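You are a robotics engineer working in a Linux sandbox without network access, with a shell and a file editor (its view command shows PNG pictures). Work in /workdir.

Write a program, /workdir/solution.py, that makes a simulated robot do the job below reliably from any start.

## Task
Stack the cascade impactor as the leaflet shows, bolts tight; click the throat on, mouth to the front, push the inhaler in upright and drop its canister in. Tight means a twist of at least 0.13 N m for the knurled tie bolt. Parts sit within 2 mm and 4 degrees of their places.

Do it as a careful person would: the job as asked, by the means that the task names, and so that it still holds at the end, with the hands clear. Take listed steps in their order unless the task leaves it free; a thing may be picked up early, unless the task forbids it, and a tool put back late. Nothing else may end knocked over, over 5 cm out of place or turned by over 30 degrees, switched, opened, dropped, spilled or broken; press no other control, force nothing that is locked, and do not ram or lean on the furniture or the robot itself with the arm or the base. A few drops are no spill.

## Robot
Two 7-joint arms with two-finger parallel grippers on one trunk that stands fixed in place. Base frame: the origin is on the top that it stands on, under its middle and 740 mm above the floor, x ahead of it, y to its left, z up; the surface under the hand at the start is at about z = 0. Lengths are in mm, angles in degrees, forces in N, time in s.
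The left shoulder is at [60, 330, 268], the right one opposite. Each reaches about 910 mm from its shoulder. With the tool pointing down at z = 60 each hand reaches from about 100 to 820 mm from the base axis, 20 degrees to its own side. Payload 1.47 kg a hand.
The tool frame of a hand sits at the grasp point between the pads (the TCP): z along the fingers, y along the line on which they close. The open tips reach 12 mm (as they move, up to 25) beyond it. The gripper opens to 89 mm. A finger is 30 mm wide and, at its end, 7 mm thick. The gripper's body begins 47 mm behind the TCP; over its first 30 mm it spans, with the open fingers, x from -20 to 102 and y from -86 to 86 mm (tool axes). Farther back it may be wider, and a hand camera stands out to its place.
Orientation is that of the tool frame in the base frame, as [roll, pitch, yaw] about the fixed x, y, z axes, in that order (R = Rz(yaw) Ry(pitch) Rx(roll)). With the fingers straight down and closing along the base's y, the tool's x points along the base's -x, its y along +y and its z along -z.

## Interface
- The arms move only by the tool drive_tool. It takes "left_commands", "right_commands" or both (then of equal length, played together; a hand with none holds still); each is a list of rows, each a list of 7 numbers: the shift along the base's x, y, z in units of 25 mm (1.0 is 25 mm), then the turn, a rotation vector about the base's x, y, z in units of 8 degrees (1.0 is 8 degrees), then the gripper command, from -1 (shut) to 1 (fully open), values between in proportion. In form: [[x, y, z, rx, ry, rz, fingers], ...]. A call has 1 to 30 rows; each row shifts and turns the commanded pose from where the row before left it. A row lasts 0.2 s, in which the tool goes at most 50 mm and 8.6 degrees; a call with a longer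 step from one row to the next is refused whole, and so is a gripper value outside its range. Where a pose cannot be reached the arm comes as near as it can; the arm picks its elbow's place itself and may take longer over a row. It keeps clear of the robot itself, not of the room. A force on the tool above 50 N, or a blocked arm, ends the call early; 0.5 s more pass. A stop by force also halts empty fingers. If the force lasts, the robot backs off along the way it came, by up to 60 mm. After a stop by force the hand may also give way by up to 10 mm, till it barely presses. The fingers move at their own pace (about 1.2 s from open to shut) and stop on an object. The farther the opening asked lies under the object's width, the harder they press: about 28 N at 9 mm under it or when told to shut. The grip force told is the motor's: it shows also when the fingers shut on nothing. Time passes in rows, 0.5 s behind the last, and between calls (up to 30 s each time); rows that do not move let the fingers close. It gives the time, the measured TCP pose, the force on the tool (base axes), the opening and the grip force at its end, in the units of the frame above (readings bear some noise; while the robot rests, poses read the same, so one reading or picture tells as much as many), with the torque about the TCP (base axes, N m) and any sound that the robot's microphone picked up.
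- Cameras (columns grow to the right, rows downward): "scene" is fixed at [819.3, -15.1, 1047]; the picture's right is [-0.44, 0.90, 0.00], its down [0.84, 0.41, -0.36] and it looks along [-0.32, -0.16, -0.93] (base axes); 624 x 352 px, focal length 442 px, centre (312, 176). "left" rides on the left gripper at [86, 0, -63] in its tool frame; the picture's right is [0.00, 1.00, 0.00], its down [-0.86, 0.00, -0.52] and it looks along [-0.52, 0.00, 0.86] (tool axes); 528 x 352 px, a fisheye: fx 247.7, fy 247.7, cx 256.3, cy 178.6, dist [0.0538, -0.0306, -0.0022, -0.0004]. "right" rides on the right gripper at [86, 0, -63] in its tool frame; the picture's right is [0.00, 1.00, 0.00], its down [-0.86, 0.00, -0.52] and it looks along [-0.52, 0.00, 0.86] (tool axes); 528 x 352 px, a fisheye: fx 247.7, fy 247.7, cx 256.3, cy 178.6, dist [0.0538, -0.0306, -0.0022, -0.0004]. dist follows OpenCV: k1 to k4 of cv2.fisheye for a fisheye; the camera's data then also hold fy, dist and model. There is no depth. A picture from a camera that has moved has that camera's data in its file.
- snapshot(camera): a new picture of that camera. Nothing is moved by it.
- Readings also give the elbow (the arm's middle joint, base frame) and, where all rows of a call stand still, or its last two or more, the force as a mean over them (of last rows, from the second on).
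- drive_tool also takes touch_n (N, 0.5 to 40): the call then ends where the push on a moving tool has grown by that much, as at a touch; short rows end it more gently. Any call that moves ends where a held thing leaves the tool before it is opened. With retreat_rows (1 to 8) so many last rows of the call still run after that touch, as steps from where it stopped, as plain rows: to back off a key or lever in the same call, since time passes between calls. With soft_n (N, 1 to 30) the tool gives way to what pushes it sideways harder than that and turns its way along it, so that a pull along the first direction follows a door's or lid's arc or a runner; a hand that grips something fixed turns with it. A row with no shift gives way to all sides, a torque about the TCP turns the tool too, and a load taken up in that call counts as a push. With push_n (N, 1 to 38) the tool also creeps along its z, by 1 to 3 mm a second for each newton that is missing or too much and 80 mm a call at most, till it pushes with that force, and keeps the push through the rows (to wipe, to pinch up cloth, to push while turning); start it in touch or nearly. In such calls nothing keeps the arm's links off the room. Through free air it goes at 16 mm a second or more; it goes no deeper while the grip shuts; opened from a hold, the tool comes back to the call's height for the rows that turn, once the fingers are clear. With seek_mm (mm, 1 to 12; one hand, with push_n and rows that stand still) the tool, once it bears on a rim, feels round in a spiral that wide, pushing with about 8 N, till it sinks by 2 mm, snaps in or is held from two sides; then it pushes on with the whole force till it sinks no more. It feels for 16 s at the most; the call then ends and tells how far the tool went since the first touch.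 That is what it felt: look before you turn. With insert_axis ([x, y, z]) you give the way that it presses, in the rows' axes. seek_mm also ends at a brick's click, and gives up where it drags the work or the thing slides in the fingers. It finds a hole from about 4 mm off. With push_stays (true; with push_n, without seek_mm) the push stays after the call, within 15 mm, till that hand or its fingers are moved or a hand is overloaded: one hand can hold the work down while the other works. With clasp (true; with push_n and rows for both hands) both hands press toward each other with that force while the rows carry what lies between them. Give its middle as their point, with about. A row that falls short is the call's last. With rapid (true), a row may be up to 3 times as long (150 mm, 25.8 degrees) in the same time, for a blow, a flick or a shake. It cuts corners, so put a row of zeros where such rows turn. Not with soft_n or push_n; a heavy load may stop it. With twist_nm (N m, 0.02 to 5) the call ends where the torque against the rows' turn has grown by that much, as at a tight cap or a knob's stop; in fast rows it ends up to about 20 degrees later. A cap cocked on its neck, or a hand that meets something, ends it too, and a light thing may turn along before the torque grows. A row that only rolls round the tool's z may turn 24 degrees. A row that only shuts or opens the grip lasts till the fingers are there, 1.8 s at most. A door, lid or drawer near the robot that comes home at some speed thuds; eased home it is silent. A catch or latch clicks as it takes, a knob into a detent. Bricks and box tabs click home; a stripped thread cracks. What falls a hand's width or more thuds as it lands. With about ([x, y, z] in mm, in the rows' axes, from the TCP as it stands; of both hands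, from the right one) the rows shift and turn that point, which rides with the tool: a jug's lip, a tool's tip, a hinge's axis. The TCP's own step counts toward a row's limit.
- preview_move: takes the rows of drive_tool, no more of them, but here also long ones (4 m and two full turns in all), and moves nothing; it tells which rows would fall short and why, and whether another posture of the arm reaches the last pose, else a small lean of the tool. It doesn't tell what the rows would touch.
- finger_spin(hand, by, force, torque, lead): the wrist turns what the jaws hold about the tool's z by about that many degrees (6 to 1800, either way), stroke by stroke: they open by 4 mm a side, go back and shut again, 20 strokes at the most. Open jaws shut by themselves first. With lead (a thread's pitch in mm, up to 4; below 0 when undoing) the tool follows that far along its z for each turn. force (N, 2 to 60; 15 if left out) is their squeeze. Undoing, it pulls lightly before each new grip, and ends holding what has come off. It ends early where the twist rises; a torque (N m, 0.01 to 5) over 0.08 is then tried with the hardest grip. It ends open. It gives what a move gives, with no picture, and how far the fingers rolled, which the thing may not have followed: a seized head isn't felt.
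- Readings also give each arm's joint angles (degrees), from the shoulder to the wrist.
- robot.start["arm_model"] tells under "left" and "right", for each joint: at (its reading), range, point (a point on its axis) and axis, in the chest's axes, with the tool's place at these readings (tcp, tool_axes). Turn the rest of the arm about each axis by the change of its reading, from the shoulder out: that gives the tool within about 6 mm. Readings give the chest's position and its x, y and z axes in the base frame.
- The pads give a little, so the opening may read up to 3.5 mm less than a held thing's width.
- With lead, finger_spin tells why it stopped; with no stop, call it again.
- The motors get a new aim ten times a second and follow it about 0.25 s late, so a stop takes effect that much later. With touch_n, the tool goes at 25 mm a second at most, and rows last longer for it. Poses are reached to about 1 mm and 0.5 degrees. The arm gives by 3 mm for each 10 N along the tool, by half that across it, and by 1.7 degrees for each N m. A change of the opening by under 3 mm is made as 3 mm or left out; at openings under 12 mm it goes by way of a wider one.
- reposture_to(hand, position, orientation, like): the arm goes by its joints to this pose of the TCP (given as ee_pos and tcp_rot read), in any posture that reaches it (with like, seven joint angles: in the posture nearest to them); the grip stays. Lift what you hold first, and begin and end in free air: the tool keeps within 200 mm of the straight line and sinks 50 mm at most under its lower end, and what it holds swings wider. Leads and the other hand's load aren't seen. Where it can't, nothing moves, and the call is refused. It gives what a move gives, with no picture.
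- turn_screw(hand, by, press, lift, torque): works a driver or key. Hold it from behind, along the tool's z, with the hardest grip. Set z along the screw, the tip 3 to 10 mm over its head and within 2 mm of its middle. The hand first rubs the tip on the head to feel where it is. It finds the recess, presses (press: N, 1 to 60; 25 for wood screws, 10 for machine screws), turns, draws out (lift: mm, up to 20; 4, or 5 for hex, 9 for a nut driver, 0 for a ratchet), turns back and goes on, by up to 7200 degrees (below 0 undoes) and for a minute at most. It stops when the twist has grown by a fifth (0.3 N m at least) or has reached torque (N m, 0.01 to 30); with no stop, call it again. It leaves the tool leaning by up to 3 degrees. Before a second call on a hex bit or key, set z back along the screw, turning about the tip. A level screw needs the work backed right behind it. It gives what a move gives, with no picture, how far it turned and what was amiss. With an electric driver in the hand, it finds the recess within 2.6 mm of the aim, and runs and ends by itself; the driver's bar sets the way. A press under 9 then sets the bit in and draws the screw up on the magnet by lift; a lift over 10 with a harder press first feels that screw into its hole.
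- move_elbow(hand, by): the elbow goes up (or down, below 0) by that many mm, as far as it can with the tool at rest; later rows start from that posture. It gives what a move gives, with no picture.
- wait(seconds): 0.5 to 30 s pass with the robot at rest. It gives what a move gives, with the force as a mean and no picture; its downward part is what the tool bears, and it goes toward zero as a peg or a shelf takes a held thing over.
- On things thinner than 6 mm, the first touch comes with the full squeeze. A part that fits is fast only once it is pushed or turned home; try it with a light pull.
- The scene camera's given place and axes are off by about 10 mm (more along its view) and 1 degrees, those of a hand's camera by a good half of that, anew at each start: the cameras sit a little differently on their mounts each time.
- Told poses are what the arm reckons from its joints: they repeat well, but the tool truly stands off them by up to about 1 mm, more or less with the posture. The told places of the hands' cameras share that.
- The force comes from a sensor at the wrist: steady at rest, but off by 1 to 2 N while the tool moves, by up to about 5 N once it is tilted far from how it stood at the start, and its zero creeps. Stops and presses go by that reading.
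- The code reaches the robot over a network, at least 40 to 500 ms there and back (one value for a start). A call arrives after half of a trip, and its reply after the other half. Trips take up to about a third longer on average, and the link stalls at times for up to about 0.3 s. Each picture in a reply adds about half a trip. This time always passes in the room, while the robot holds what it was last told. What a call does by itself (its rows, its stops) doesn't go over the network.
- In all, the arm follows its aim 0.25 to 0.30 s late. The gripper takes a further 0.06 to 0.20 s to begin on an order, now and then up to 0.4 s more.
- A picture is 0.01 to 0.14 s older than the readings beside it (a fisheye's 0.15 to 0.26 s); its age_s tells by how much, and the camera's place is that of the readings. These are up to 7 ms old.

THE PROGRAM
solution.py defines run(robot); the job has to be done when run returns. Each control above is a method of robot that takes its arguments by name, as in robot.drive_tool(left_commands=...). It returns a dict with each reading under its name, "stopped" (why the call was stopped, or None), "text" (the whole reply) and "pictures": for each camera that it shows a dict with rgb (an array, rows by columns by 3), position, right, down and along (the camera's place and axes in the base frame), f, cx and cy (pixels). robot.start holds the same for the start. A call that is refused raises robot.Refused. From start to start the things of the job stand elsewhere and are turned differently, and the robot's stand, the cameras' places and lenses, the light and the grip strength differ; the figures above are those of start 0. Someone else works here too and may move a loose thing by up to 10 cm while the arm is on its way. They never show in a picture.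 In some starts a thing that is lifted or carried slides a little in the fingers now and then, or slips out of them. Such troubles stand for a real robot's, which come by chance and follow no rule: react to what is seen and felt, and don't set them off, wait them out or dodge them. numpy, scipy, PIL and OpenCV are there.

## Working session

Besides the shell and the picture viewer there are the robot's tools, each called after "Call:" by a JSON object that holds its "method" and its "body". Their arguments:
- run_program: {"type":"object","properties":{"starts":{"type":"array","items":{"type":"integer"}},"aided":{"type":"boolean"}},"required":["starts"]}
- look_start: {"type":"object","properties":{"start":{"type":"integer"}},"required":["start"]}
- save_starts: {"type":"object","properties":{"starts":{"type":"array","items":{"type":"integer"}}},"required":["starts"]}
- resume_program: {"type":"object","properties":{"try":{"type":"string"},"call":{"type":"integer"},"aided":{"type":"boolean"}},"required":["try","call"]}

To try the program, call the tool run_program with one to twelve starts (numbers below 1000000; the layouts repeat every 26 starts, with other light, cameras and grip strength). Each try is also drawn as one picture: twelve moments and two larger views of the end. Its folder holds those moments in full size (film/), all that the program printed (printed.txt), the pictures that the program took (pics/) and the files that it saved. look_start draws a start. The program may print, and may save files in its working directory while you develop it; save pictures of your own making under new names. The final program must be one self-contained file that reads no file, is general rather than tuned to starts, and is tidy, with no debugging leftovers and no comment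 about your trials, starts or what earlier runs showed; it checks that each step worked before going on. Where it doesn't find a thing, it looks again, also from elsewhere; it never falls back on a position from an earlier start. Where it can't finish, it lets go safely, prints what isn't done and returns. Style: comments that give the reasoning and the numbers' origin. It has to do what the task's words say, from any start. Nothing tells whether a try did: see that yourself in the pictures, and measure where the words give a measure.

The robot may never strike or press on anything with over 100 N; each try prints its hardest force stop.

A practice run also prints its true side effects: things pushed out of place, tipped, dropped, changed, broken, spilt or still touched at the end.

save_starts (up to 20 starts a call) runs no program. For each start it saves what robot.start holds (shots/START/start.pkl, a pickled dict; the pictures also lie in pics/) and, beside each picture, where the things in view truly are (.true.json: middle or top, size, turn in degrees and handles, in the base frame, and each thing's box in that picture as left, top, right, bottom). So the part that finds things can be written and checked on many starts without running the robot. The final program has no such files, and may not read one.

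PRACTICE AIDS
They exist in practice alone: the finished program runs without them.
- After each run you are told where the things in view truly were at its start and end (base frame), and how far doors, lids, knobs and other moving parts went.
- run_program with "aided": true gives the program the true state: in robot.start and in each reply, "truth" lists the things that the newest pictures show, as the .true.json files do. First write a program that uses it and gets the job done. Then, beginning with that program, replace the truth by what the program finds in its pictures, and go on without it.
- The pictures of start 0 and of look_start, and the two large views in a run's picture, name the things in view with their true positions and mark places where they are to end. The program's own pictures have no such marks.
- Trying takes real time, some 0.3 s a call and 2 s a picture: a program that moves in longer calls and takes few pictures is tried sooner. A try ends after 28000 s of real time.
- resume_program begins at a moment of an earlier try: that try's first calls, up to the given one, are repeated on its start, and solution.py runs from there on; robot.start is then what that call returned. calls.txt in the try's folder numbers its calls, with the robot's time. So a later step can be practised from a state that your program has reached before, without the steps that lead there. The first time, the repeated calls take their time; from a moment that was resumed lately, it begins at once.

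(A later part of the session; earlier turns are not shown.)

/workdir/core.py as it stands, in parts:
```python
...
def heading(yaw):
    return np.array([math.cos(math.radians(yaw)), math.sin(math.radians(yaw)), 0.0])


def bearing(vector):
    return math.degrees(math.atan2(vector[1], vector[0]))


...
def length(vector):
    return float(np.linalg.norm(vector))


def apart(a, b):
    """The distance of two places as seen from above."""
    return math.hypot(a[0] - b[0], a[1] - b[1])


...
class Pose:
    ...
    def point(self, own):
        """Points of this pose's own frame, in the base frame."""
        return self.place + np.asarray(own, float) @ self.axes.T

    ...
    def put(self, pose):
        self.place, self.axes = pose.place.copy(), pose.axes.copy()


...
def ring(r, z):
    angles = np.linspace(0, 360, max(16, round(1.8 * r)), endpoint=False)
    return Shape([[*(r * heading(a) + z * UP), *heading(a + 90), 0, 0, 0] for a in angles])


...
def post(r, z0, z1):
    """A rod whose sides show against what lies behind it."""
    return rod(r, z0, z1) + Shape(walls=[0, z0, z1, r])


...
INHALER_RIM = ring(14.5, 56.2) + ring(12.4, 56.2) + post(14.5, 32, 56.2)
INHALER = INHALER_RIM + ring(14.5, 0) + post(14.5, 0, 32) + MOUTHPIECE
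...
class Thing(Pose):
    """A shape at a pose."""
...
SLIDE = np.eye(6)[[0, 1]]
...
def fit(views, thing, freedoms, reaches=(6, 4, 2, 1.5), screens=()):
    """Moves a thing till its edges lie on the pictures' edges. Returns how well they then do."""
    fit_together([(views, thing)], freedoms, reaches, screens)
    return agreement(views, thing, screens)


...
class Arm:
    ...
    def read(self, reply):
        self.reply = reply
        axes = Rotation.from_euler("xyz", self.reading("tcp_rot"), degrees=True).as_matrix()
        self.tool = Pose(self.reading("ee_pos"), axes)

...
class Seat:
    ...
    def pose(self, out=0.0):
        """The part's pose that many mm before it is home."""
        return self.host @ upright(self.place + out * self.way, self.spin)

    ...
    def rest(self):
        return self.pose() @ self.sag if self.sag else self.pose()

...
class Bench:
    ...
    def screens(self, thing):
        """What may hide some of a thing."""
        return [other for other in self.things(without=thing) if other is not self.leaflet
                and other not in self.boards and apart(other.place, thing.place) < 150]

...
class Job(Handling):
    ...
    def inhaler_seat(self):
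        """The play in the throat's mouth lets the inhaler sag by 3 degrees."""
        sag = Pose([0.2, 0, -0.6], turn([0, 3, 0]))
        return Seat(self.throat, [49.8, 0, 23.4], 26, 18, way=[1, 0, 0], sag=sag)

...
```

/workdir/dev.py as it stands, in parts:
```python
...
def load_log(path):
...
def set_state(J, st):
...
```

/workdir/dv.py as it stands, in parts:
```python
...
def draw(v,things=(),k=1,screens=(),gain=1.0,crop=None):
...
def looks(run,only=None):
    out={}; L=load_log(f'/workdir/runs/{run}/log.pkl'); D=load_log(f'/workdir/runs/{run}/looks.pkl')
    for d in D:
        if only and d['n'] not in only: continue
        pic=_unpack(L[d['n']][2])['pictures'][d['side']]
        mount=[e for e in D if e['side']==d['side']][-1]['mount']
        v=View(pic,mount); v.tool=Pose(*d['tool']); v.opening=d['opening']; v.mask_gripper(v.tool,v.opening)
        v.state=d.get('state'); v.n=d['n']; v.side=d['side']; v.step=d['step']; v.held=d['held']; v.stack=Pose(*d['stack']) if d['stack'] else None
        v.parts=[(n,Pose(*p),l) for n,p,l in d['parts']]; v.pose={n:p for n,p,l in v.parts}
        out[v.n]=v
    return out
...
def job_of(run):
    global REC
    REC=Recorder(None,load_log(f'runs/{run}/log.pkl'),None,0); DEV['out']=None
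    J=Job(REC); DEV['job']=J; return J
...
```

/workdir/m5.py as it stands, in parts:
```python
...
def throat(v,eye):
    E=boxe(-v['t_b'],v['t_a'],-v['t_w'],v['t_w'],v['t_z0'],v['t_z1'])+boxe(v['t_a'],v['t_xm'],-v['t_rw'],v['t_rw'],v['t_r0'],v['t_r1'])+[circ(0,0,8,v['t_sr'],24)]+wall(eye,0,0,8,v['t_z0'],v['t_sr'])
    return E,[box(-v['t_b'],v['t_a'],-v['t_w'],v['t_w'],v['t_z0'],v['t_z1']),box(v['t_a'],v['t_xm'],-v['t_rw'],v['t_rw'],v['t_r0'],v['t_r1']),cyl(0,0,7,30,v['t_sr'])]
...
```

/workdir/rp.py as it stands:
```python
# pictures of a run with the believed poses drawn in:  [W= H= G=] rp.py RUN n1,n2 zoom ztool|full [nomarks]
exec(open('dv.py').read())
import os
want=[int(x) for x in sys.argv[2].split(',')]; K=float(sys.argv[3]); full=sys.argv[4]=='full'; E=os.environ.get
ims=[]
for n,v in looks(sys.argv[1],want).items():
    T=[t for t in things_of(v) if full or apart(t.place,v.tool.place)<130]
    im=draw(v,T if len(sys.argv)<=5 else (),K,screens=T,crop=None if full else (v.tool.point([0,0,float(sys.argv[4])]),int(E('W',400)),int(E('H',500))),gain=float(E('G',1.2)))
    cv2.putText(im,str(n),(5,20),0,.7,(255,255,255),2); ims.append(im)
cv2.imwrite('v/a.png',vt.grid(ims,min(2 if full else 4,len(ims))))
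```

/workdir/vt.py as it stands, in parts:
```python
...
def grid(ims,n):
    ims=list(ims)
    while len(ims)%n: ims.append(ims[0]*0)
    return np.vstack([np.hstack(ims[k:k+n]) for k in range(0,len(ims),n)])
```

Call:
{"method": "run_program", "body": {"starts": [1042,1056,1057,1058,1059,1060,1061,1062]}}

```text
start 1042: the program ran to its end; ended at 1393 s after 833 calls; force stops 0; side effects: none; picture: runs/052_start1042/film.png
truly, at the start (base frame, mm): impactor base middle [504.0, -92.0, 26.0], turned 56.0 degrees; black filter cassette middle [616.0, 189.0, 14.0], turned 93.0 degrees; purple impactor stage middle [433.0, -428.0, 19.0], turned 87.0 degrees; collection cup middle [620.0, 121.0, 14.0], turned 93.0 degrees; blue impactor stage middle [520.0, -433.0, 19.0], turned 87.0 degrees; collection cup middle [623.0, 53.0, 14.0], turned 93.0 degrees; green impactor stage middle [438.0, -342.0, 19.0], turned 87.0 degrees; collection cup middle [617.0, -267.0, 14.0], turned 87.0 degrees; yellow impactor stage middle [530.0, -261.0, 19.0], turned 87.0 degrees; collection cup middle [612.0, -352.0, 14.0], turned 87.0 degrees; orange impactor stage middle [443.0, -256.0, 19.0], turned 87.0 degrees; collection cup middle [607.0, -437.0, 14.0], turned 87.0 degrees; red impactor stage middle [525.0, -347.0, 19.0], turned 87.0 degrees; inlet cone middle [449.0, 80.0, 26.0], turned 93.0 degrees; test inhaler middle [546.0, 62.0, 36.0], turned 93.0 degrees; test canister middle [545.0, 159.0, 36.0], turned 93.0 degrees
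truly, at the end (base frame, mm): impactor base middle [503.0, -93.0, 26.0], turned 56.0 degrees; purple impactor stage middle [513.0, -99.0, 31.0], turned 128.0 degrees; blue impactor stage middle [513.0, -99.0, 49.0], turned 127.0 degrees; green impactor stage middle [513.0, -99.0, 67.0], turned 113.0 degrees; yellow impactor stage middle [513.0, -99.0, 85.0], turned 99.0 degrees; orange impactor stage middle [513.0, -98.0, 103.0], turned 99.0 degrees; red impactor stage middle [513.0, -99.0, 121.0], turned 114.0 degrees; inlet cone middle [512.0, -98.0, 145.0], turned 57.0 degrees; test inhaler middle [549.0, -122.0, 199.0], turned 54.0 degrees; test canister middle [556.0, -127.0, 214.0], turned 122.0 degrees; knurled tie bolt middle [536.0, -63.0, 103.0], turned -58.0 degrees; knurled tie bolt middle [489.0, -134.0, 103.0], turned -38.0 degrees; throat middle [521.0, -104.0, 175.0], turned 56.0 degrees; impactor leaflet middle [262.0, -352.0, 133.0], turned 88.0 degrees; stage board middle [522.0, -347.0, 4.0], turned 87.0 degrees; inlet board middle [523.0, 146.0, 33.0], turned 93.0 degrees
The bolts bear 0.20 and 0.17 N m.
The impactor is assembled.
calls 833 real 3050 cpu 55

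start 1056: the program ran to its end; ended at 1912 s after 967 calls; force stops 0; side effects: none; picture: runs/052_start1056/film.png
truly, at the start (base frame, mm): impactor base middle [532.0, -118.0, 26.0], turned 93.0 degrees; black filter cassette middle [610.0, 196.0, 14.0], turned 98.0 degrees; purple impactor stage middle [454.0, -432.0, 19.0], turned 91.0 degrees; collection cup middle [620.0, 128.0, 14.0], turned 98.0 degrees; blue impactor stage middle [541.0, -431.0, 19.0], turned 91.0 degrees; collection cup middle [630.0, 61.0, 14.0], turned 98.0 degrees; green impactor stage middle [453.0, -346.0, 19.0], turned 91.0 degrees; collection cup middle [625.0, -258.0, 14.0], turned 91.0 degrees; yellow impactor stage middle [538.0, -259.0, 19.0], turned 91.0 degrees; collection cup middle [626.0, -343.0, 14.0], turned 91.0 degrees; orange impactor stage middle [451.0, -260.0, 19.0], turned 91.0 degrees; collection cup middle [628.0, -428.0, 14.0], turned 91.0 degrees; red impactor stage middle [539.0, -345.0, 19.0], turned 91.0 degrees; inlet cone middle [453.0, 72.0, 26.0], turned 98.0 degrees; test inhaler middle [552.0, 63.0, 36.0], turned 98.0 degrees; test canister middle [541.0, 159.0, 36.0], turned 98.0 degrees
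truly, at the end (base frame, mm): impactor base middle [532.0, -118.0, 26.0], turned 93.0 degrees; purple impactor stage middle [542.0, -118.0, 31.0], turned 168.0 degrees; blue impactor stage middle [542.0, -118.0, 49.0], turned 168.0 degrees; green impactor stage middle [541.0, -119.0, 67.0], turned 110.0 degrees; yellow impactor stage middle [541.0, -119.0, 85.0], turned 94.0 degrees; orange impactor stage middle [542.0, -118.0, 103.0], turned 94.0 degrees; red impactor stage middle [542.0, -117.0, 121.0], turned 108.0 degrees; inlet cone middle [542.0, -117.0, 145.0], turned 93.0 degrees; test inhaler middle [585.0, -115.0, 199.0], turned 93.0 degrees; test canister middle [594.0, -115.0, 214.0], turned 8.0 degrees; knurled tie bolt middle [540.0, -74.0, 103.0], turned -24.0 degrees; knurled tie bolt middle [545.0, -160.0, 103.0], turned 41.0 degrees; throat middle [552.0, -116.0, 176.0], turned 93.0 degrees; impactor leaflet middle [245.0, -284.0, 133.0], turned 83.0 degrees; stage board middle [537.0, -345.0, 4.0], turned 91.0 degrees; inlet board middle [521.0, 144.0, 33.0], turned 98.0 degrees
The filter has slipped out of the fingers.
The cup is set down, to be taken anew.
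The cup has slipped out of the fingers.
The bolt has slipped out of the fingers.
The bolts bear 0.23 and 0.21 N m.
The impactor is assembled.
calls 967 real 4076 cpu 180

start 1057: the program ran to its end; ended at 1485 s after 788 calls; force stops 0; side effects: none; picture: runs/052_start1057/film.png
truly, at the start (base frame, mm): impactor base middle [520.0, 15.0, 26.0], turned 104.0 degrees; black filter cassette middle [590.0, 286.0, 14.0], turned 91.0 degrees; purple impactor stage middle [457.0, -321.0, 19.0], turned 92.0 degrees; collection cup middle [591.0, 218.0, 14.0], turned 91.0 degrees; blue impactor stage middle [544.0, -319.0, 19.0], turned 92.0 degrees; collection cup middle [593.0, 150.0, 14.0], turned 91.0 degrees; green impactor stage middle [454.0, -236.0, 19.0], turned 92.0 degrees; collection cup middle [625.0, -145.0, 14.0], turned 92.0 degrees; yellow impactor stage middle [538.0, -147.0, 19.0], turned 92.0 degrees; collection cup middle [628.0, -230.0, 14.0], turned 92.0 degrees; orange impactor stage middle [451.0, -150.0, 19.0], turned 92.0 degrees; collection cup middle [631.0, -315.0, 14.0], turned 92.0 degrees; red impactor stage middle [541.0, -233.0, 19.0], turned 92.0 degrees; inlet cone middle [419.0, 182.0, 26.0], turned 91.0 degrees; test inhaler middle [516.0, 161.0, 36.0], turned 91.0 degrees; test canister middle [517.0, 259.0, 36.0], turned 91.0 degrees
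truly, at the end (base frame, mm): impactor base middle [520.0, 16.0, 26.0], turned 103.0 degrees; purple impactor stage middle [531.0, 18.0, 31.0], turned 166.0 degrees; blue impactor stage middle [531.0, 19.0, 49.0], turned 165.0 degrees; green impactor stage middle [531.0, 19.0, 67.0], turned 106.0 degrees; yellow impactor stage middle [530.0, 18.0, 85.0], turned 119.0 degrees; orange impactor stage middle [531.0, 18.0, 103.0], turned 90.0 degrees; red impactor stage middle [530.0, 19.0, 121.0], turned 119.0 degrees; inlet cone middle [530.0, 18.0, 145.0], turned 103.0 degrees; test inhaler middle [573.0, 28.0, 199.0], turned 103.0 degrees; test canister middle [581.0, 31.0, 214.0], turned -17.0 degrees; knurled tie bolt middle [521.0, 60.0, 103.0], turned -102.0 degrees; knurled tie bolt middle [541.0, -23.0, 103.0], turned -9.0 degrees; throat middle [540.0, 21.0, 176.0], turned 103.0 degrees; impactor leaflet middle [264.0, -262.0, 133.0], turned 83.0 degrees; inlet board middle [496.0, 246.0, 33.0], turned 91.0 degrees; stage board middle [538.0, -233.0, 4.0], turned 92.0 degrees
The bolts bear 0.18 and 0.19 N m.
The impactor is assembled.
calls 788 real 3154 cpu 86

start 1058: the program ran to its end; ended at 1331 s after 769 calls; force stops 0; side effects: none; picture: runs/052_start1058/film.png
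truly, at the start (base frame, mm): impactor base middle [497.0, -129.0, 26.0], turned 95.0 degrees; black filter cassette middle [608.0, 183.0, 14.0], turned 94.0 degrees; purple impactor stage middle [446.0, -426.0, 19.0], turned 90.0 degrees; collection cup middle [613.0, 116.0, 14.0], turned 94.0 degrees; blue impactor stage middle [533.0, -426.0, 19.0], turned 90.0 degrees; collection cup middle [618.0, 48.0, 14.0], turned 94.0 degrees; green impactor stage middle [446.0, -340.0, 19.0], turned 90.0 degrees; collection cup middle [620.0, -255.0, 14.0], turned 90.0 degrees; yellow impactor stage middle [533.0, -254.0, 19.0], turned 90.0 degrees; collection cup middle [620.0, -340.0, 14.0], turned 90.0 degrees; orange impactor stage middle [446.0, -254.0, 19.0], turned 90.0 degrees; collection cup middle [620.0, -425.0, 14.0], turned 90.0 degrees; red impactor stage middle [533.0, -340.0, 19.0], turned 90.0 degrees; inlet cone middle [443.0, 71.0, 26.0], turned 94.0 degrees; test inhaler middle [541.0, 55.0, 36.0], turned 94.0 degrees; test canister middle [537.0, 152.0, 36.0], turned 94.0 degrees
truly, at the end (base frame, mm): impactor base middle [497.0, -129.0, 26.0], turned 95.0 degrees; purple impactor stage middle [507.0, -127.0, 31.0], turned 170.0 degrees; blue impactor stage middle [507.0, -127.0, 49.0], turned 170.0 degrees; green impactor stage middle [508.0, -127.0, 67.0], turned 111.0 degrees; yellow impactor stage middle [507.0, -127.0, 85.0], turned 95.0 degrees; orange impactor stage middle [506.0, -128.0, 103.0], turned 95.0 degrees; red impactor stage middle [507.0, -127.0, 121.0], turned 110.0 degrees; inlet cone middle [507.0, -127.0, 145.0], turned 95.0 degrees; test inhaler middle [551.0, -124.0, 198.0], turned 95.0 degrees; test canister middle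 [560.0, -122.0, 213.0], turned 108.0 degrees; knurled tie bolt middle [504.0, -85.0, 103.0], turned 10.0 degrees; knurled tie bolt middle [512.0, -171.0, 103.0], turned -70.0 degrees; throat middle [517.0, -126.0, 175.0], turned 95.0 degrees; impactor leaflet middle [258.0, -282.0, 133.0], turned 95.0 degrees; stage board middle [530.0, -340.0, 4.0], turned 90.0 degrees; inlet board middle [516.0, 139.0, 33.0], turned 94.0 degrees
The bolts bear 0.20 and 0.24 N m.
The impactor is assembled.
calls 769 real 2958 cpu 56

start 1059: the program ran to its end; ended at 1619 s after 862 calls; force stops 0; side effects: none; picture: runs/052_start1059/film.png
truly, at the start (base frame, mm): impactor base middle [502.0, -98.0, 26.0], turned 106.0 degrees; black filter cassette middle [619.0, 190.0, 14.0], turned 91.0 degrees; purple impactor stage middle [437.0, -428.0, 19.0], turned 93.0 degrees; collection cup middle [621.0, 122.0, 14.0], turned 91.0 degrees; blue impactor stage middle [524.0, -423.0, 19.0], turned 93.0 degrees; collection cup middle [622.0, 54.0, 14.0], turned 91.0 degrees; green impactor stage middle [432.0, -342.0, 19.0], turned 93.0 degrees; collection cup middle [600.0, -247.0, 14.0], turned 93.0 degrees; yellow impactor stage middle [514.0, -251.0, 19.0], turned 93.0 degrees; collection cup middle [605.0, -332.0, 14.0], turned 93.0 degrees; orange impactor stage middle [427.0, -256.0, 19.0], turned 93.0 degrees; collection cup middle [610.0, -417.0, 14.0], turned 93.0 degrees; red impactor stage middle [519.0, -337.0, 19.0], turned 93.0 degrees; inlet cone middle [449.0, 86.0, 26.0], turned 91.0 degrees; test inhaler middle [546.0, 65.0, 36.0], turned 91.0 degrees; test canister middle [547.0, 162.0, 36.0], turned 91.0 degrees
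truly, at the end (base frame, mm): impactor base middle [501.0, -98.0, 26.0], turned 106.0 degrees; purple impactor stage middle [511.0, -95.0, 31.0], turned -175.0 degrees; blue impactor stage middle [511.0, -95.0, 49.0], turned -175.0 degrees; green impactor stage middle [511.0, -95.0, 67.0], turned 125.0 degrees; yellow impactor stage middle [511.0, -95.0, 85.0], turned 110.0 degrees; orange impactor stage middle [510.0, -95.0, 103.0], turned 109.0 degrees; red impactor stage middle [511.0, -95.0, 121.0], turned 133.0 degrees; inlet cone middle [511.0, -95.0, 145.0], turned 107.0 degrees; test inhaler middle [553.0, -82.0, 199.0], turned 107.0 degrees; test canister middle [562.0, -79.0, 213.0], turned 123.0 degrees; knurled tie bolt middle [500.0, -54.0, 103.0], turned -3.0 degrees; knurled tie bolt middle [524.0, -136.0, 103.0], turned -39.0 degrees; throat middle [522.0, -92.0, 175.0], turned 107.0 degrees; impactor leaflet middle [257.0, -382.0, 133.0], turned 87.0 degrees; stage board middle [516.0, -337.0, 4.0], turned 93.0 degrees; inlet board middle [525.0, 150.0, 33.0], turned 91.0 degrees
The red stage has slipped out of the fingers.
The bolts bear 0.18 and 0.17 N m.
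The impactor is assembled.
calls 862 real 3603 cpu 90

start 1060: the program ran to its end; ended at 1651 s after 901 calls; force stops 0; side effects: none; picture: runs/052_start1060/film.png
truly, at the start (base frame, mm): impactor base middle [540.0, -72.0, 26.0], turned 96.0 degrees; black filter cassette middle [627.0, 189.0, 14.0], turned 89.0 degrees; purple impactor stage middle [448.0, -433.0, 19.0], turned 89.0 degrees; collection cup middle [626.0, 121.0, 14.0], turned 89.0 degrees; blue impactor stage middle [535.0, -435.0, 19.0], turned 89.0 degrees; collection cup middle [624.0, 53.0, 14.0], turned 89.0 degrees; green impactor stage middle [450.0, -347.0, 19.0], turned 89.0 degrees; collection cup middle [626.0, -266.0, 14.0], turned 89.0 degrees; yellow impactor stage middle [540.0, -263.0, 19.0], turned 89.0 degrees; collection cup middle [624.0, -351.0, 14.0], turned 89.0 degrees; orange impactor stage middle [453.0, -261.0, 19.0], turned 89.0 degrees; collection cup middle [622.0, -436.0, 14.0], turned 89.0 degrees; red impactor stage middle [537.0, -349.0, 19.0], turned 89.0 degrees; inlet cone middle [452.0, 93.0, 26.0], turned 89.0 degrees; test inhaler middle [548.0, 68.0, 36.0], turned 89.0 degrees; test canister middle [554.0, 165.0, 36.0], turned 89.0 degrees
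truly, at the end (base frame, mm): impactor base middle [540.0, -72.0, 26.0], turned 96.0 degrees; purple impactor stage middle [550.0, -70.0, 31.0], turned 168.0 degrees; blue impactor stage middle [549.0, -70.0, 49.0], turned 169.0 degrees; green impactor stage middle [549.0, -70.0, 67.0], turned 124.0 degrees; yellow impactor stage middle [549.0, -71.0, 85.0], turned 108.0 degrees; orange impactor stage middle [549.0, -71.0, 103.0], turned 93.0 degrees; red impactor stage middle [549.0, -71.0, 121.0], turned 108.0 degrees; inlet cone middle [550.0, -70.0, 145.0], turned 96.0 degrees; test inhaler middle [593.0, -66.0, 199.0], turned 97.0 degrees; test canister middle [602.0, -65.0, 214.0], turned 108.0 degrees; knurled tie bolt middle [547.0, -28.0, 103.0], turned -120.0 degrees; knurled tie bolt middle [555.0, -113.0, 103.0], turned -59.0 degrees; throat middle [560.0, -69.0, 175.0], turned 96.0 degrees; impactor leaflet middle [267.0, -295.0, 133.0], turned 95.0 degrees; stage board middle [534.0, -349.0, 4.0], turned 89.0 degrees; inlet board middle [531.0, 153.0, 33.0], turned 89.0 degrees
The purple stage is set down, to be taken anew.
The bolts bear 0.25 and 0.23 N m.
The impactor is assembled.
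calls 901 real 3470 cpu 56

start 1061: the program ran to its end; ended at 1425 s after 751 calls; force stops 0; side effects: none; picture: runs/052_start1061/film.png
truly, at the start (base frame, mm): impactor base middle [501.0, -93.0, 26.0], turned 108.0 degrees; black filter cassette middle [604.0, 186.0, 14.0], turned 91.0 degrees; purple impactor stage middle [433.0, -430.0, 19.0], turned 91.0 degrees; collection cup middle [606.0, 118.0, 14.0], turned 91.0 degrees; blue impactor stage middle [520.0, -429.0, 19.0], turned 91.0 degrees; collection cup middle [608.0, 50.0, 14.0], turned 91.0 degrees; green impactor stage middle [432.0, -344.0, 19.0], turned 91.0 degrees; collection cup middle [605.0, -257.0, 14.0], turned 91.0 degrees; yellow impactor stage middle [518.0, -257.0, 19.0], turned 91.0 degrees; collection cup middle [606.0, -342.0, 14.0], turned 91.0 degrees; orange impactor stage middle [431.0, -258.0, 19.0], turned 91.0 degrees; collection cup middle [607.0, -427.0, 14.0], turned 91.0 degrees; red impactor stage middle [519.0, -343.0, 19.0], turned 91.0 degrees; inlet cone middle [434.0, 81.0, 26.0], turned 91.0 degrees; test inhaler middle [531.0, 61.0, 36.0], turned 91.0 degrees; test canister middle [532.0, 158.0, 36.0], turned 91.0 degrees
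truly, at the end (base frame, mm): impactor base middle [504.0, -94.0, 26.0], turned 103.0 degrees; purple impactor stage middle [515.0, -91.0, 31.0], turned 179.0 degrees; blue impactor stage middle [515.0, -91.0, 49.0], turned 179.0 degrees; green impactor stage middle [515.0, -92.0, 67.0], turned 118.0 degrees; yellow impactor stage middle [515.0, -92.0, 85.0], turned 104.0 degrees; orange impactor stage middle [514.0, -91.0, 103.0], turned 103.0 degrees; red impactor stage middle [514.0, -91.0, 121.0], turned 119.0 degrees; inlet cone middle [514.0, -91.0, 145.0], turned 103.0 degrees; test inhaler middle [556.0, -81.0, 199.0], turned 104.0 degrees; test canister middle [565.0, -79.0, 213.0], turned 12.0 degrees; knurled tie bolt middle [505.0, -49.0, 103.0], turned -3.0 degrees; knurled tie bolt middle [525.0, -133.0, 103.0], turned -63.0 degrees; throat middle [524.0, -89.0, 175.0], turned 103.0 degrees; impactor leaflet middle [225.0, -343.0, 133.0], turned 90.0 degrees; stage board middle [516.0, -343.0, 4.0], turned 91.0 degrees; inlet board middle [510.0, 145.0, 33.0], turned 91.0 degrees
The bolts bear 0.18 and 0.19 N m.
The impactor is assembled.
calls 751 real 2996 cpu 75

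start 1062: the program ran to its end; ended at 1806 s after 878 calls; force stops 0; side effects: none; picture: runs/052_start1062/film.png
truly, at the start (base frame, mm): impactor base middle [496.0, -93.0, 26.0], turned 99.0 degrees; black filter cassette middle [595.0, 194.0, 14.0], turned 99.0 degrees; purple impactor stage middle [443.0, -433.0, 19.0], turned 95.0 degrees; collection cup middle [605.0, 127.0, 14.0], turned 99.0 degrees; blue impactor stage middle [530.0, -426.0, 19.0], turned 95.0 degrees; collection cup middle [616.0, 60.0, 14.0], turned 99.0 degrees; green impactor stage middle [437.0, -347.0, 19.0], turned 95.0 degrees; collection cup middle [603.0, -249.0, 14.0], turned 95.0 degrees; yellow impactor stage middle [516.0, -254.0, 19.0], turned 95.0 degrees; collection cup middle [610.0, -333.0, 14.0], turned 95.0 degrees; orange impactor stage middle [430.0, -261.0, 19.0], turned 95.0 degrees; collection cup middle [617.0, -418.0, 14.0], turned 95.0 degrees; red impactor stage middle [523.0, -340.0, 19.0], turned 95.0 degrees; inlet cone middle [439.0, 69.0, 26.0], turned 99.0 degrees; test inhaler middle [538.0, 61.0, 36.0], turned 99.0 degrees; test canister middle [527.0, 158.0, 36.0], turned 99.0 degrees
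truly, at the end (base frame, mm): impactor base middle [496.0, -92.0, 26.0], turned 98.0 degrees; purple impactor stage middle [507.0, -91.0, 31.0], turned 178.0 degrees; blue impactor stage middle [508.0, -91.0, 49.0], turned 178.0 degrees; green impactor stage middle [508.0, -91.0, 67.0], turned 118.0 degrees; yellow impactor stage middle [508.0, -91.0, 85.0], turned 102.0 degrees; orange impactor stage middle [508.0, -90.0, 103.0], turned 102.0 degrees; red impactor stage middle [507.0, -90.0, 121.0], turned 119.0 degrees; inlet cone middle [506.0, -90.0, 145.0], turned 99.0 degrees; test inhaler middle [550.0, -84.0, 199.0], turned 97.0 degrees; test canister middle [525.0, 158.0, 36.0], turned 99.0 degrees; knurled tie bolt middle [501.0, -48.0, 103.0], turned -35.0 degrees; knurled tie bolt middle [513.0, -133.0, 103.0], turned -98.0 degrees; throat middle [517.0, -89.0, 175.0], turned 99.0 degrees; inlet board middle [507.0, 142.0, 33.0], turned 99.0 degrees; impactor leaflet middle [240.0, -371.0, 133.0], turned 89.0 degrees; stage board middle [520.0, -340.0, 4.0], turned 95.0 degrees
The bolts bear 0.24 and 0.18 N m.
Stopped: the canister could not be lined up.
Not done: drop the canister in
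calls 878 real 4043 cpu 60
```

```bash
cd /workdir; grep -A150 "STEP push the inhaler" runs/052_start1062/trace.txt | cut -c1-170 | head -90
```

```text
[803 1634] STEP push the inhaler in
[803 1634] plan inhaler left toll 1 take 12 goal 0 total 23 lean -6 -6 roll -143 -132 28.30 [555.39 -82.76 170.7 ] tilt 0 0
[805 1642]    see inhaler [-0.06 -0.48  0.  ] 0.14 0.94
[807 1644]    see inhaler [0.12 0.22 0.  ] -0.05 0.84
[810 1652]    gripped 28.50 24.30 [-0.05 -0.29 -0.4 ]
[811 1652]    see inhaler [0.   0.17 0.  ] 0.00 0.81
[815 1660]    see inhaler [0.83 0.05 0.  ] 0.00 0.73
[815 1660]    see throat [-0.3   0.06  0.  ] 0.14 0.67
[819 1670]    settled [ 1.49 -0.12  0.79] tool [15.73  0.14 -1.96] [-0.07 -0.21  0.09] [3.1 0.  0.8]
[820 1675]    settled [ 1.51 -0.02  0.99] tool [-0.04  0.1  -0.2 ] [0. 0. 0.] [2.9 0.1 1.1]
[823 1679]    see throat [ 0.56 -0.5   0.  ] 0.30 0.81
[823 1679]    see inhaler [0.55 0.05 0.03] 0.00 0.87
[823 1679]    seated [ 0.75  0.05 -0.6 ]
[823 1679] STEP drop the canister in
[823 1679] plan canister left toll 3 take 12 goal 1 total 15 lean 12 10 roll 66 3 22.70 [557.17 -82.5  185.08] tilt 0 3
[826 1689]    see canister [ 0.01 -0.46  0.  ] 0.00 0.91
[828 1691]    see canister [-0.31 -0.22  0.  ] 0.00 0.97
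[832 1698]    gripped 22.90 24.60 [-0.35  0.54 -0.03]
[833 1698]    see canister [-0.34  0.49  0.  ] 0.00 0.88
[837 1708]    see canister [-0.05  0.14  0.01] 0.00 0.80
[837 1708]    see inhaler [-3.07  1.57 -0.16] 0.00 0.43
[837 1708] search stack
[843 1722]    stack [506.57 -89.89] 8.21 0.84
[845 1727]    see canister [-0.04 -0.04 -0.  ] 0.00 0.80
[845 1727]    see inhaler [-2.81  1.22 -0.15] 0.00 0.44
[845 1727] search stack
[851 1741]    stack [506.52 -89.87] 8.11 0.84
[853 1746]    see canister [-0.    0.02  0.  ] 0.00 0.80
[853 1746]    see inhaler [-2.6   1.35 -0.14] 0.00 0.42
[853 1746] search stack
[859 1760]    stack [506.51 -89.72] 8.15 0.84
[861 1765]    see canister [-0.15  0.09  0.01] 0.00 0.84
[861 1765]    see inhaler [-2.85  0.19 -0.15] 0.00 0.53
[863 1768]    see canister [0.04 0.03 0.  ] 0.00 0.84
[863 1768]    see inhaler [0.08 0.84 0.  ] 0.00 0.47
[863 1768] search stack
[869 1781]    stack [506.55 -89.96] 8.17 0.83
[870 1786] TROUBLE Traceback (most recent call last):
  File "solution.py", line 2063, in run
    step()
    ~~~~^^
  File "solution.py", line 2000, in fit_canister
    self.install(self.canister, Seat(self.inhaler, 15 * UP, 51, 46), insert)
    ~~~~~~~~~~~~^^^^^^^^^^^^^^^^^^^^^^^^^^^^^^^^^^^^^^^^^^^^^^^^^^^^^^^^^^^^
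  File "solution.py", line 1709, in install
    if seat.has(part) or self.bring(part, seat, insert):
                         ~~~~~~~~~~^^^^^^^^^^^^^^^^^^^^
  File "solution.py", line 1690, in bring
    self.seat_part(arm, seat, insert)
    ~~~~~~~~~~~~~~^^^^^^^^^^^^^^^^^^^
  File "solution.py", line 1665, in seat_part
    self.line_up(arm, seat)
    ~~~~~~~~~~~~^^^^^^^^^^^
  File "solution.py", line 1640, in line_up
    raise Trouble(f"the {arm.held.kind.name} could not be lined up")
<run_path>.Trouble: the canister could not be lined up

[872 1796]    stop stopped in row 9 (left hand): touch None 22.90
[872 1796]    set down [-0.97 -0.74 -0.15] [-0.7 -0.4  1.4] [ 67.   20.6 -43.4 126.9   4.9  34.   67.5]
```

```bash
cd /workdir; grep -E "STEP|stack \[" runs/052_start1061/trace.txt | awk '/STEP/{s=$0; next} {print $0, "   ", s; s=""}' | cut -c1-120 | tail -32; for s in 1042 1056 1057 1058 1059 1060 1061 1062; do echo $s $(grep -E "search" runs/052_start$s/trace.txt | awk '{print $1 $4}' | tr -d '[' | tr '\n' ' '); done
```

```text
[169 348]    stack [511.42 -88.98] 16.62 0.69     [158 330] STEP stack the green stage
[176 357]    stack [511.74 -89.6 ] 17.97 0.71     
[188 374]    stack [512.21 -89.36] 17.30 0.71     [176 357] STEP put a cup under the yellow stage
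[197 385]    stack [512.35 -89.2 ] 17.26 0.69     
[209 403]    stack [512.24 -89.3 ] 17.30 0.67     [197 385] STEP stack the yellow stage
[218 414]    stack [511.86 -89.18] 16.80 0.66     
[230 436]    stack [510.76 -90.36] 17.76 0.86     [218 414] STEP put a cup under the orange stage
[239 446]    stack [510.88 -90.13] 17.66 0.88     
[251 471]    stack [511.55 -88.91] 16.45 0.69     [239 446] STEP stack the orange stage
[260 481]    stack [511.86 -89.16] 16.91 0.68     
[275 506]    stack [510.79 -90.13] 17.69 0.90     [260 481] STEP put a cup under the red stage
[283 516]    stack [511.05 -90.2 ] 17.59 0.93     
[297 541]    stack [511.65 -88.89] 16.94 0.72     [283 516] STEP stack the red stage
[306 551]    stack [511.91 -89.16] 17.21 0.79     
[318 575]    stack [511.41 -90.52] 17.55 0.90     [306 551] STEP put the cone on
[325 584]    stack [511.09 -90.16] 17.72 0.84     
[339 607]    stack [510.47 -88.44] 17.18 0.93     [325 584] STEP put the bolts in
[349 625]    stack [510.16 -89.12] 17.18 0.95     
[363 647]    stack [510.64 -90.2 ] 16.60 0.90     
[371 662]    stack [510.9  -91.32] 17.32 0.97     
[377 681]    stack [511.81 -90.3 ] 17.31 0.90     [371 662] STEP tighten the bolts
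[409 766]    stack [511.35 -89.04] 16.71 0.80     
[415 781]    stack [511.65 -90.07] 17.14 0.87     
[449 871]    stack [511.72 -89.91] 17.57 0.85     
[453 885]    stack [511.57 -89.71] 17.11 0.92     
[495 960]    stack [511.33 -89.97] 16.97 0.83     
[544 1042]    stack [511.2  -88.65] 17.13 0.86     
[576 1098]    stack [514.62 -89.78] 13.19 0.93     
[595 1132]    stack [514.77 -90.29] 13.13 0.85     
[622 1176]    stack [514.75 -90.12] 13.14 0.89     
[652 1225]    stack [513.94 -92.11] 13.24 0.85     [637 1197] STEP click the throat on
[665 1246]    stack [514.05 -91.94] 13.48 0.83     
1042
1056 49filter 78filter 286cup 419bolt 448bolt
1057 291red
1058
1059 282red
1060
1061 124cup
1062 837stack 845stack 853stack 863stack
```

```bash
cd /workdir; W=480 H=560 python3 rp.py 052_start1062 823,837,861,863 3 70; sed -n '/\[544 1042\]/,/\[595/p' runs/052_start1061/trace.txt | cut -c1-200
```

```text
[544 1042]    stack [511.2  -88.65] 17.13 0.86
[544 1042]    head [-0.1  42.33 42.46] 0.91 74.28
[570 1085]    twists [0.05 0.08 0.1  0.07 0.08 0.07 0.16 0.21] 0.17 [ 3.   5.1 -2.8] 28.00
[576 1098]    stack [514.62 -89.78] 13.19 0.93
[576 1098]    head [  0.13 -44.47  42.61] 0.94 83.74
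[589 1116]    twists [0.24] 0.22 [-0.1  0.4 -0.1] 28.00
[595 1132]    stack [514.77 -90.29] 13.13 0.85
```

View /workdir/v/a.png

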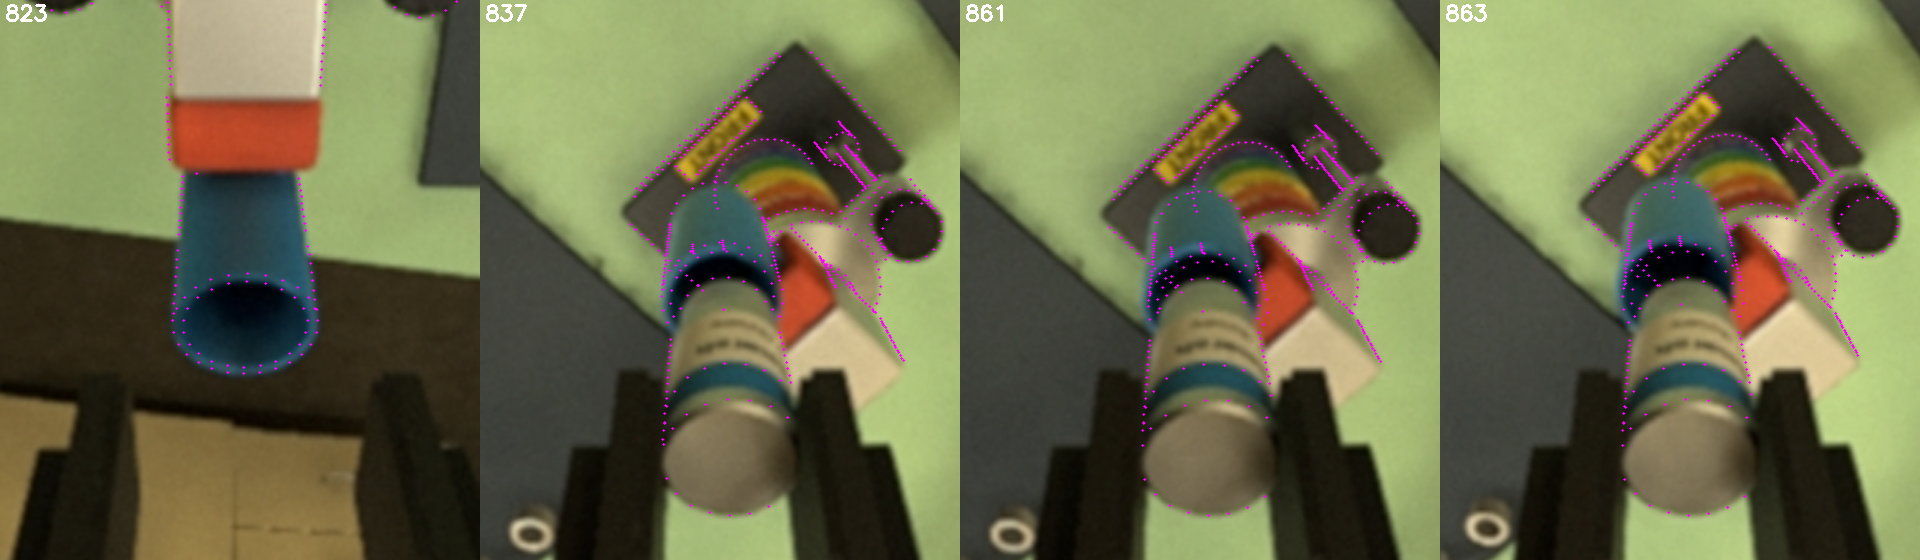

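```bash
cd /workdir; cat > t63.py <<'E'
exec(open('dv.py').read())
import glob
trace=lambda *a:None
walls=post(14.5,32,56.2)
V={'now':(INHALER_RIM,(6,4,2,1.5)),'inner':(ring(12.4,56.2)+walls,(6,4,2,1.5)),'now3':(INHALER_RIM,(2,1.5,1.5)),'in+foot':(ring(12.4,56.2)+post(14.5,0,56.2)+ring(14.5,0),(6,4,2,1.5)),'in+wall':(ring(12.4,56.2)+post(14.5,0,56.2),(6,4,2,1.5))}
print(list(V)); ims=[]
for d in sorted(glob.glob('runs/052_start*')+glob.glob('runs/046_start*')+glob.glob('runs/039_start*')):
    run=d[5:]
    try: D=load_log(d+'/looks.pkl')
    except Exception: continue
    ns=[e['n'] for e in D if e['step']=='drop the canister in' and e['held'] is not None and e['tool'][0][2]>200]
    ns=[n for n in ns if apart([e for e in D if e['n']==n][0]['tool'][0],[e for e in D if e['n']==n][0]['parts'][8][1][0])<25][:1]
    for n,v in (looks(run,ns).items() if ns else ()):
        J=job_of(run); set_state(J,v.state); J.canister.put(v.pose['canister']); row=f'{run[4:]:10s} {n} '
        for name,(sh,re) in V.items():
            t=Thing(INHALER.body+sh,J.inhaler); sc=fit([v],t,SLIDE,re,J.screens(J.inhaler))
            w=(t.place-J.inhaler.place)@v.tool.axes
            row+='| %5.1f %5.1f %.2f '%(w[0],w[1],sc)
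            if name=='inner': ims.append(draw(v,[t],4,J.screens(J.inhaler),1.3,(t.point([0,0,45]),240,300)))
        print(row,flush=True)
cv2.imwrite('v/a.png',vt.grid(ims,8))
E
python3 t63.py
```

```text
['now', 'inner', 'now3', 'in+foot', 'in+wall']
start105   881 |  -1.3   0.3 0.80 |  -1.4   0.4 0.93 |  -1.2   0.4 0.83 |  -1.3   0.4 0.98 |  -1.3   0.4 1.00 
start111   779 |   0.2  -0.3 0.72 |   0.1  -0.3 0.97 |   0.2  -0.3 0.72 |   0.0  -0.2 0.94 |   0.1  -0.2 0.94 
start141   657 |  -2.0   0.1 0.67 |   0.1   0.3 0.69 |   0.2   0.3 0.69 |  -1.5  -0.0 0.80 |   0.1   0.3 0.72 
start216   696 |  -2.1   0.1 0.37 |   0.1  -0.4 0.90 |   0.1  -0.4 0.79 |  -0.1  -0.5 0.93 |   0.0  -0.4 0.96 
start217   717 |  -0.0  -0.2 0.85 |   0.0  -0.2 0.97 |  -0.0  -0.2 0.85 |  -0.0  -0.2 0.98 |   0.0  -0.2 0.98 
start218   875 |   0.3   0.8 0.96 |   0.2   0.8 0.96 |   0.2   0.8 0.93 |   0.1   1.0 0.98 |   0.2   1.0 0.96 
start220   880 |  -0.7  -0.2 0.89 |  -0.9  -0.1 0.97 |  -0.7  -0.2 0.91 |  -0.9  -0.1 1.00 |  -0.8  -0.1 1.00 
start221   867 |   0.3   1.6 0.70 |   2.3   0.1 0.83 |  -0.1  -0.4 0.60 |   2.3   0.1 0.88 |   2.4   0.2 0.88 
start223   797 |  -2.8   0.5 0.40 |  -0.3   0.2 0.83 |  -0.0  -0.0 0.74 |  -0.3   0.2 0.89 |  -0.3   0.2 0.86 
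start1042  785 |  -1.4   0.5 0.67 |   0.8  -0.1 0.96 |   0.9  -0.1 0.89 |   0.8   0.0 0.98 |   0.9   0.0 1.00 
start1056  911 |  -3.0  -1.0 0.79 |  -0.3  -0.3 0.89 |  -0.2  -0.4 0.82 |  -0.3  -0.3 0.90 |  -0.3  -0.3 0.92 
start1057  766 |  -0.0  -0.2 0.82 |  -0.1  -0.2 0.93 |  -0.0  -0.2 0.84 |  -0.2  -0.1 0.98 |  -0.1  -0.2 0.98 
start1058  703 |  -2.6   0.4 0.58 |  -0.6   0.3 0.83 |  -0.6   0.3 0.70 |  -0.7   0.2 0.92 |  -0.7   0.2 0.89 
start1059  770 |  -1.2   0.8 0.65 |  -1.2   0.8 0.90 |  -1.1   0.8 0.67 |  -1.2   0.7 0.88 |  -1.2   0.7 0.87 
start1060  837 |   0.2  -0.8 0.89 |   0.2  -0.7 0.90 |   0.2  -0.8 0.91 |  -0.1  -0.7 0.95 |   0.1  -0.6 0.93 
start1061  698 |  -2.4   0.2 0.67 |  -0.4   0.3 0.86 |  -0.2   0.1 0.91 |  -0.7   0.3 0.95 |  -0.4   0.3 0.90 
start1062  837 |  -3.2   1.1 0.43 |  -1.2   0.3 0.86 |  -0.9   0.2 0.66 |  -1.2  -0.0 0.89 |  -1.3   0.0 0.86 
```

View /workdir/v/a.png

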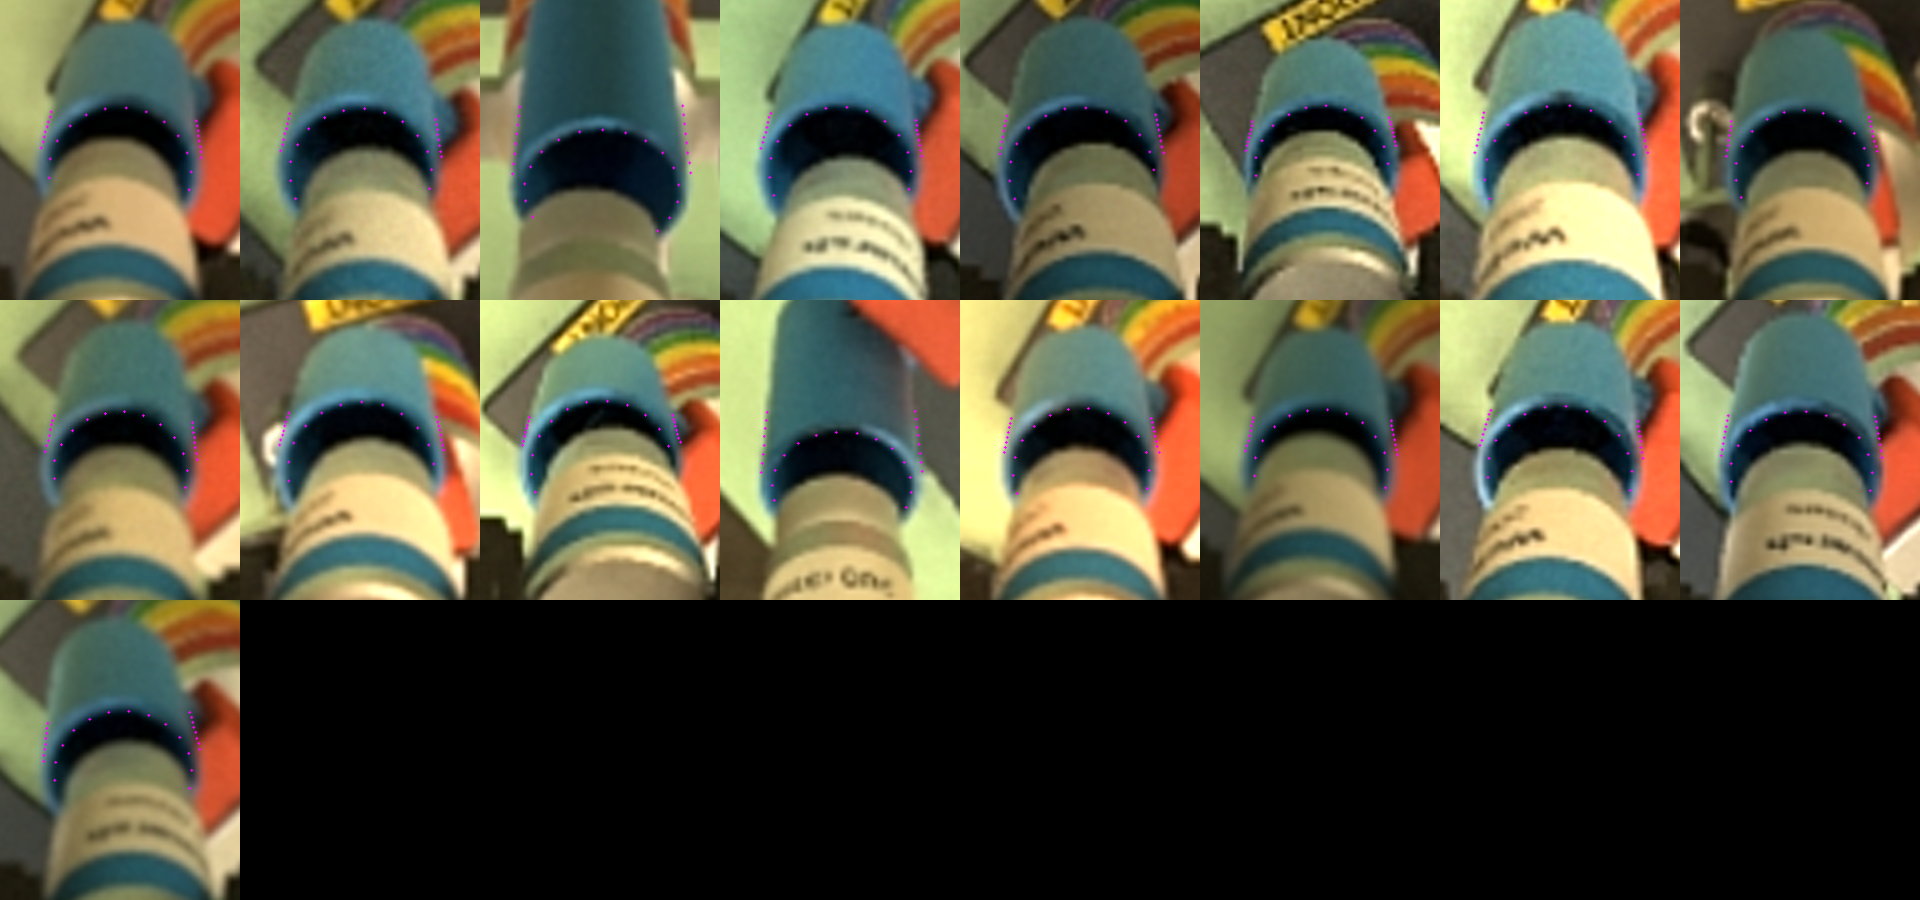

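```bash
cd /workdir; cat > t64.py <<'E'
exec(open('dv.py').read())
import glob,re
trace=lambda *a:None
walls=post(14.5,32,56.2)
V={'now':(INHALER_RIM,(6,4,2,1.5)),'inner':(ring(12.4,56.2)+walls,(6,4,2,1.5)),'in+wall':(ring(12.4,56.2)+post(14.5,0,56.2),(6,4,2,1.5))}
print(list(V)); ims=[]
for d in sorted(glob.glob('runs/052_start*')+glob.glob('runs/046_start*')):
    run=d[5:]; T=open(d+'/trace.txt').read()
    if 'STEP set the inhaler' not in T: continue
    ns=[int(n) for n in re.findall(r'\[(\d+) \d+\]    seated',T.split('STEP set the inhaler')[1])]
    ns=sorted({ns[0],ns[-1]})
    for n,v in looks(run,ns).items():
        J=job_of(run); set_state(J,v.state); J.throat.put(v.pose['throat']); J.inhaler.put(J.inhaler_seat().rest()); row=f'{run[4:]:10s} {n} '
        for name,(sh,re_) in V.items():
            J.inhaler.shape=INHALER.body+sh; J.inhaler.put(J.inhaler_seat().rest())
            t=Thing(J.inhaler.shape,J.inhaler); 
            sight=t.middle-v.eye; fr=SLIDE if -sight[2]>=0.3*length(sight) else np.array([[*heading(bearing(sight)+90),0,0,0]])
            sc=fit([v],t,fr,re_,J.screens(J.inhaler))
            w=(t.place-J.inhaler.place)@J.throat.axes
            row+='| %5.1f %5.1f %.2f '%(w[0],w[1],sc)
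            if name=='inner' and n==ns[-1]: ims.append(draw(v,[t],1.6,J.screens(J.inhaler),1.5,(t.point([0,0,50]),240,400)))
        print(row,flush=True)
cv2.imwrite('v/a.png',vt.grid(ims,7))
E
python3 t64.py
```

```text
['now', 'inner', 'in+wall']
start216   731 |   2.5   0.8 0.76 |   3.3   0.7 0.92 |   2.9   0.7 0.83 
start216   779 |   2.3  -0.1 0.81 |   2.1  -0.1 0.85 |   2.6  -0.1 0.85 
start217   740 |   2.1  -0.6 0.74 |   2.0  -0.6 0.75 |   2.7  -0.6 0.95 
start217   785 |   2.2  -0.1 0.89 |   1.4  -0.0 0.97 |   1.8  -0.1 0.98 
start218   895 |   1.1  -0.3 0.89 |   0.5  -0.4 0.93 |   0.5  -0.3 0.93 
start220   902 |   1.4  -0.3 1.00 |   1.1  -0.3 1.00 |   1.6  -0.4 0.95 
start221   891 |   1.6  -1.5 0.85 |  -0.4  -1.6 0.93 |  -0.0  -1.7 0.93 
start221   909 |   0.6  -0.1 0.89 |   0.3  -0.1 0.89 |   0.3  -0.2 0.98 
start223   829 |   1.0   2.0 0.85 |  -1.3   2.3 0.86 |   1.8   2.0 0.93 
start223   852 |   3.2   0.1 0.79 |   1.8   0.1 0.88 |   2.1   0.0 0.85 
start1042  810 |   1.4  -1.1 0.96 |   1.0  -1.1 0.97 |   1.0  -1.1 0.93 
start1042  831 |   1.6  -0.1 0.91 |   1.0  -0.1 0.93 |   1.1  -0.1 0.95 
start1056  935 |   2.4   1.9 1.00 |   2.0   1.8 0.95 |   2.0   1.8 0.97 
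start1056  965 |   2.7   0.1 0.94 |   2.1   0.1 1.00 |   2.2   0.1 1.00 
start1057  786 |   0.9  -0.3 0.85 |  -0.2  -0.1 0.83 |   0.0  -0.4 0.96 
start1058  726 |   2.6   1.8 0.71 |   0.9   1.5 0.79 |   2.2   1.7 0.81 
start1058  767 |   2.1  -0.3 0.78 |   3.2  -0.3 1.00 |   3.0  -0.3 0.92 
start1059  793 |   0.1   1.7 0.72 |   1.2   1.5 0.79 |  -2.2   1.8 0.94 
start1059  860 |   2.7   0.1 0.80 |   0.4   0.4 0.74 |   0.5  -0.1 0.84 
start1060  861 |   2.3   1.7 0.91 |   3.1   1.6 1.00 |   2.7   1.5 1.00 
start1060  899 |   2.3   0.5 0.83 |   1.0   0.4 0.96 |   1.6   0.4 0.93 
start1061  725 |   2.0   1.6 0.79 |   1.9   1.6 0.91 |   2.1   1.6 0.92 
start1061  748 |   2.5   0.4 0.77 |   1.9   0.4 0.78 |   1.8   0.3 0.92 
```

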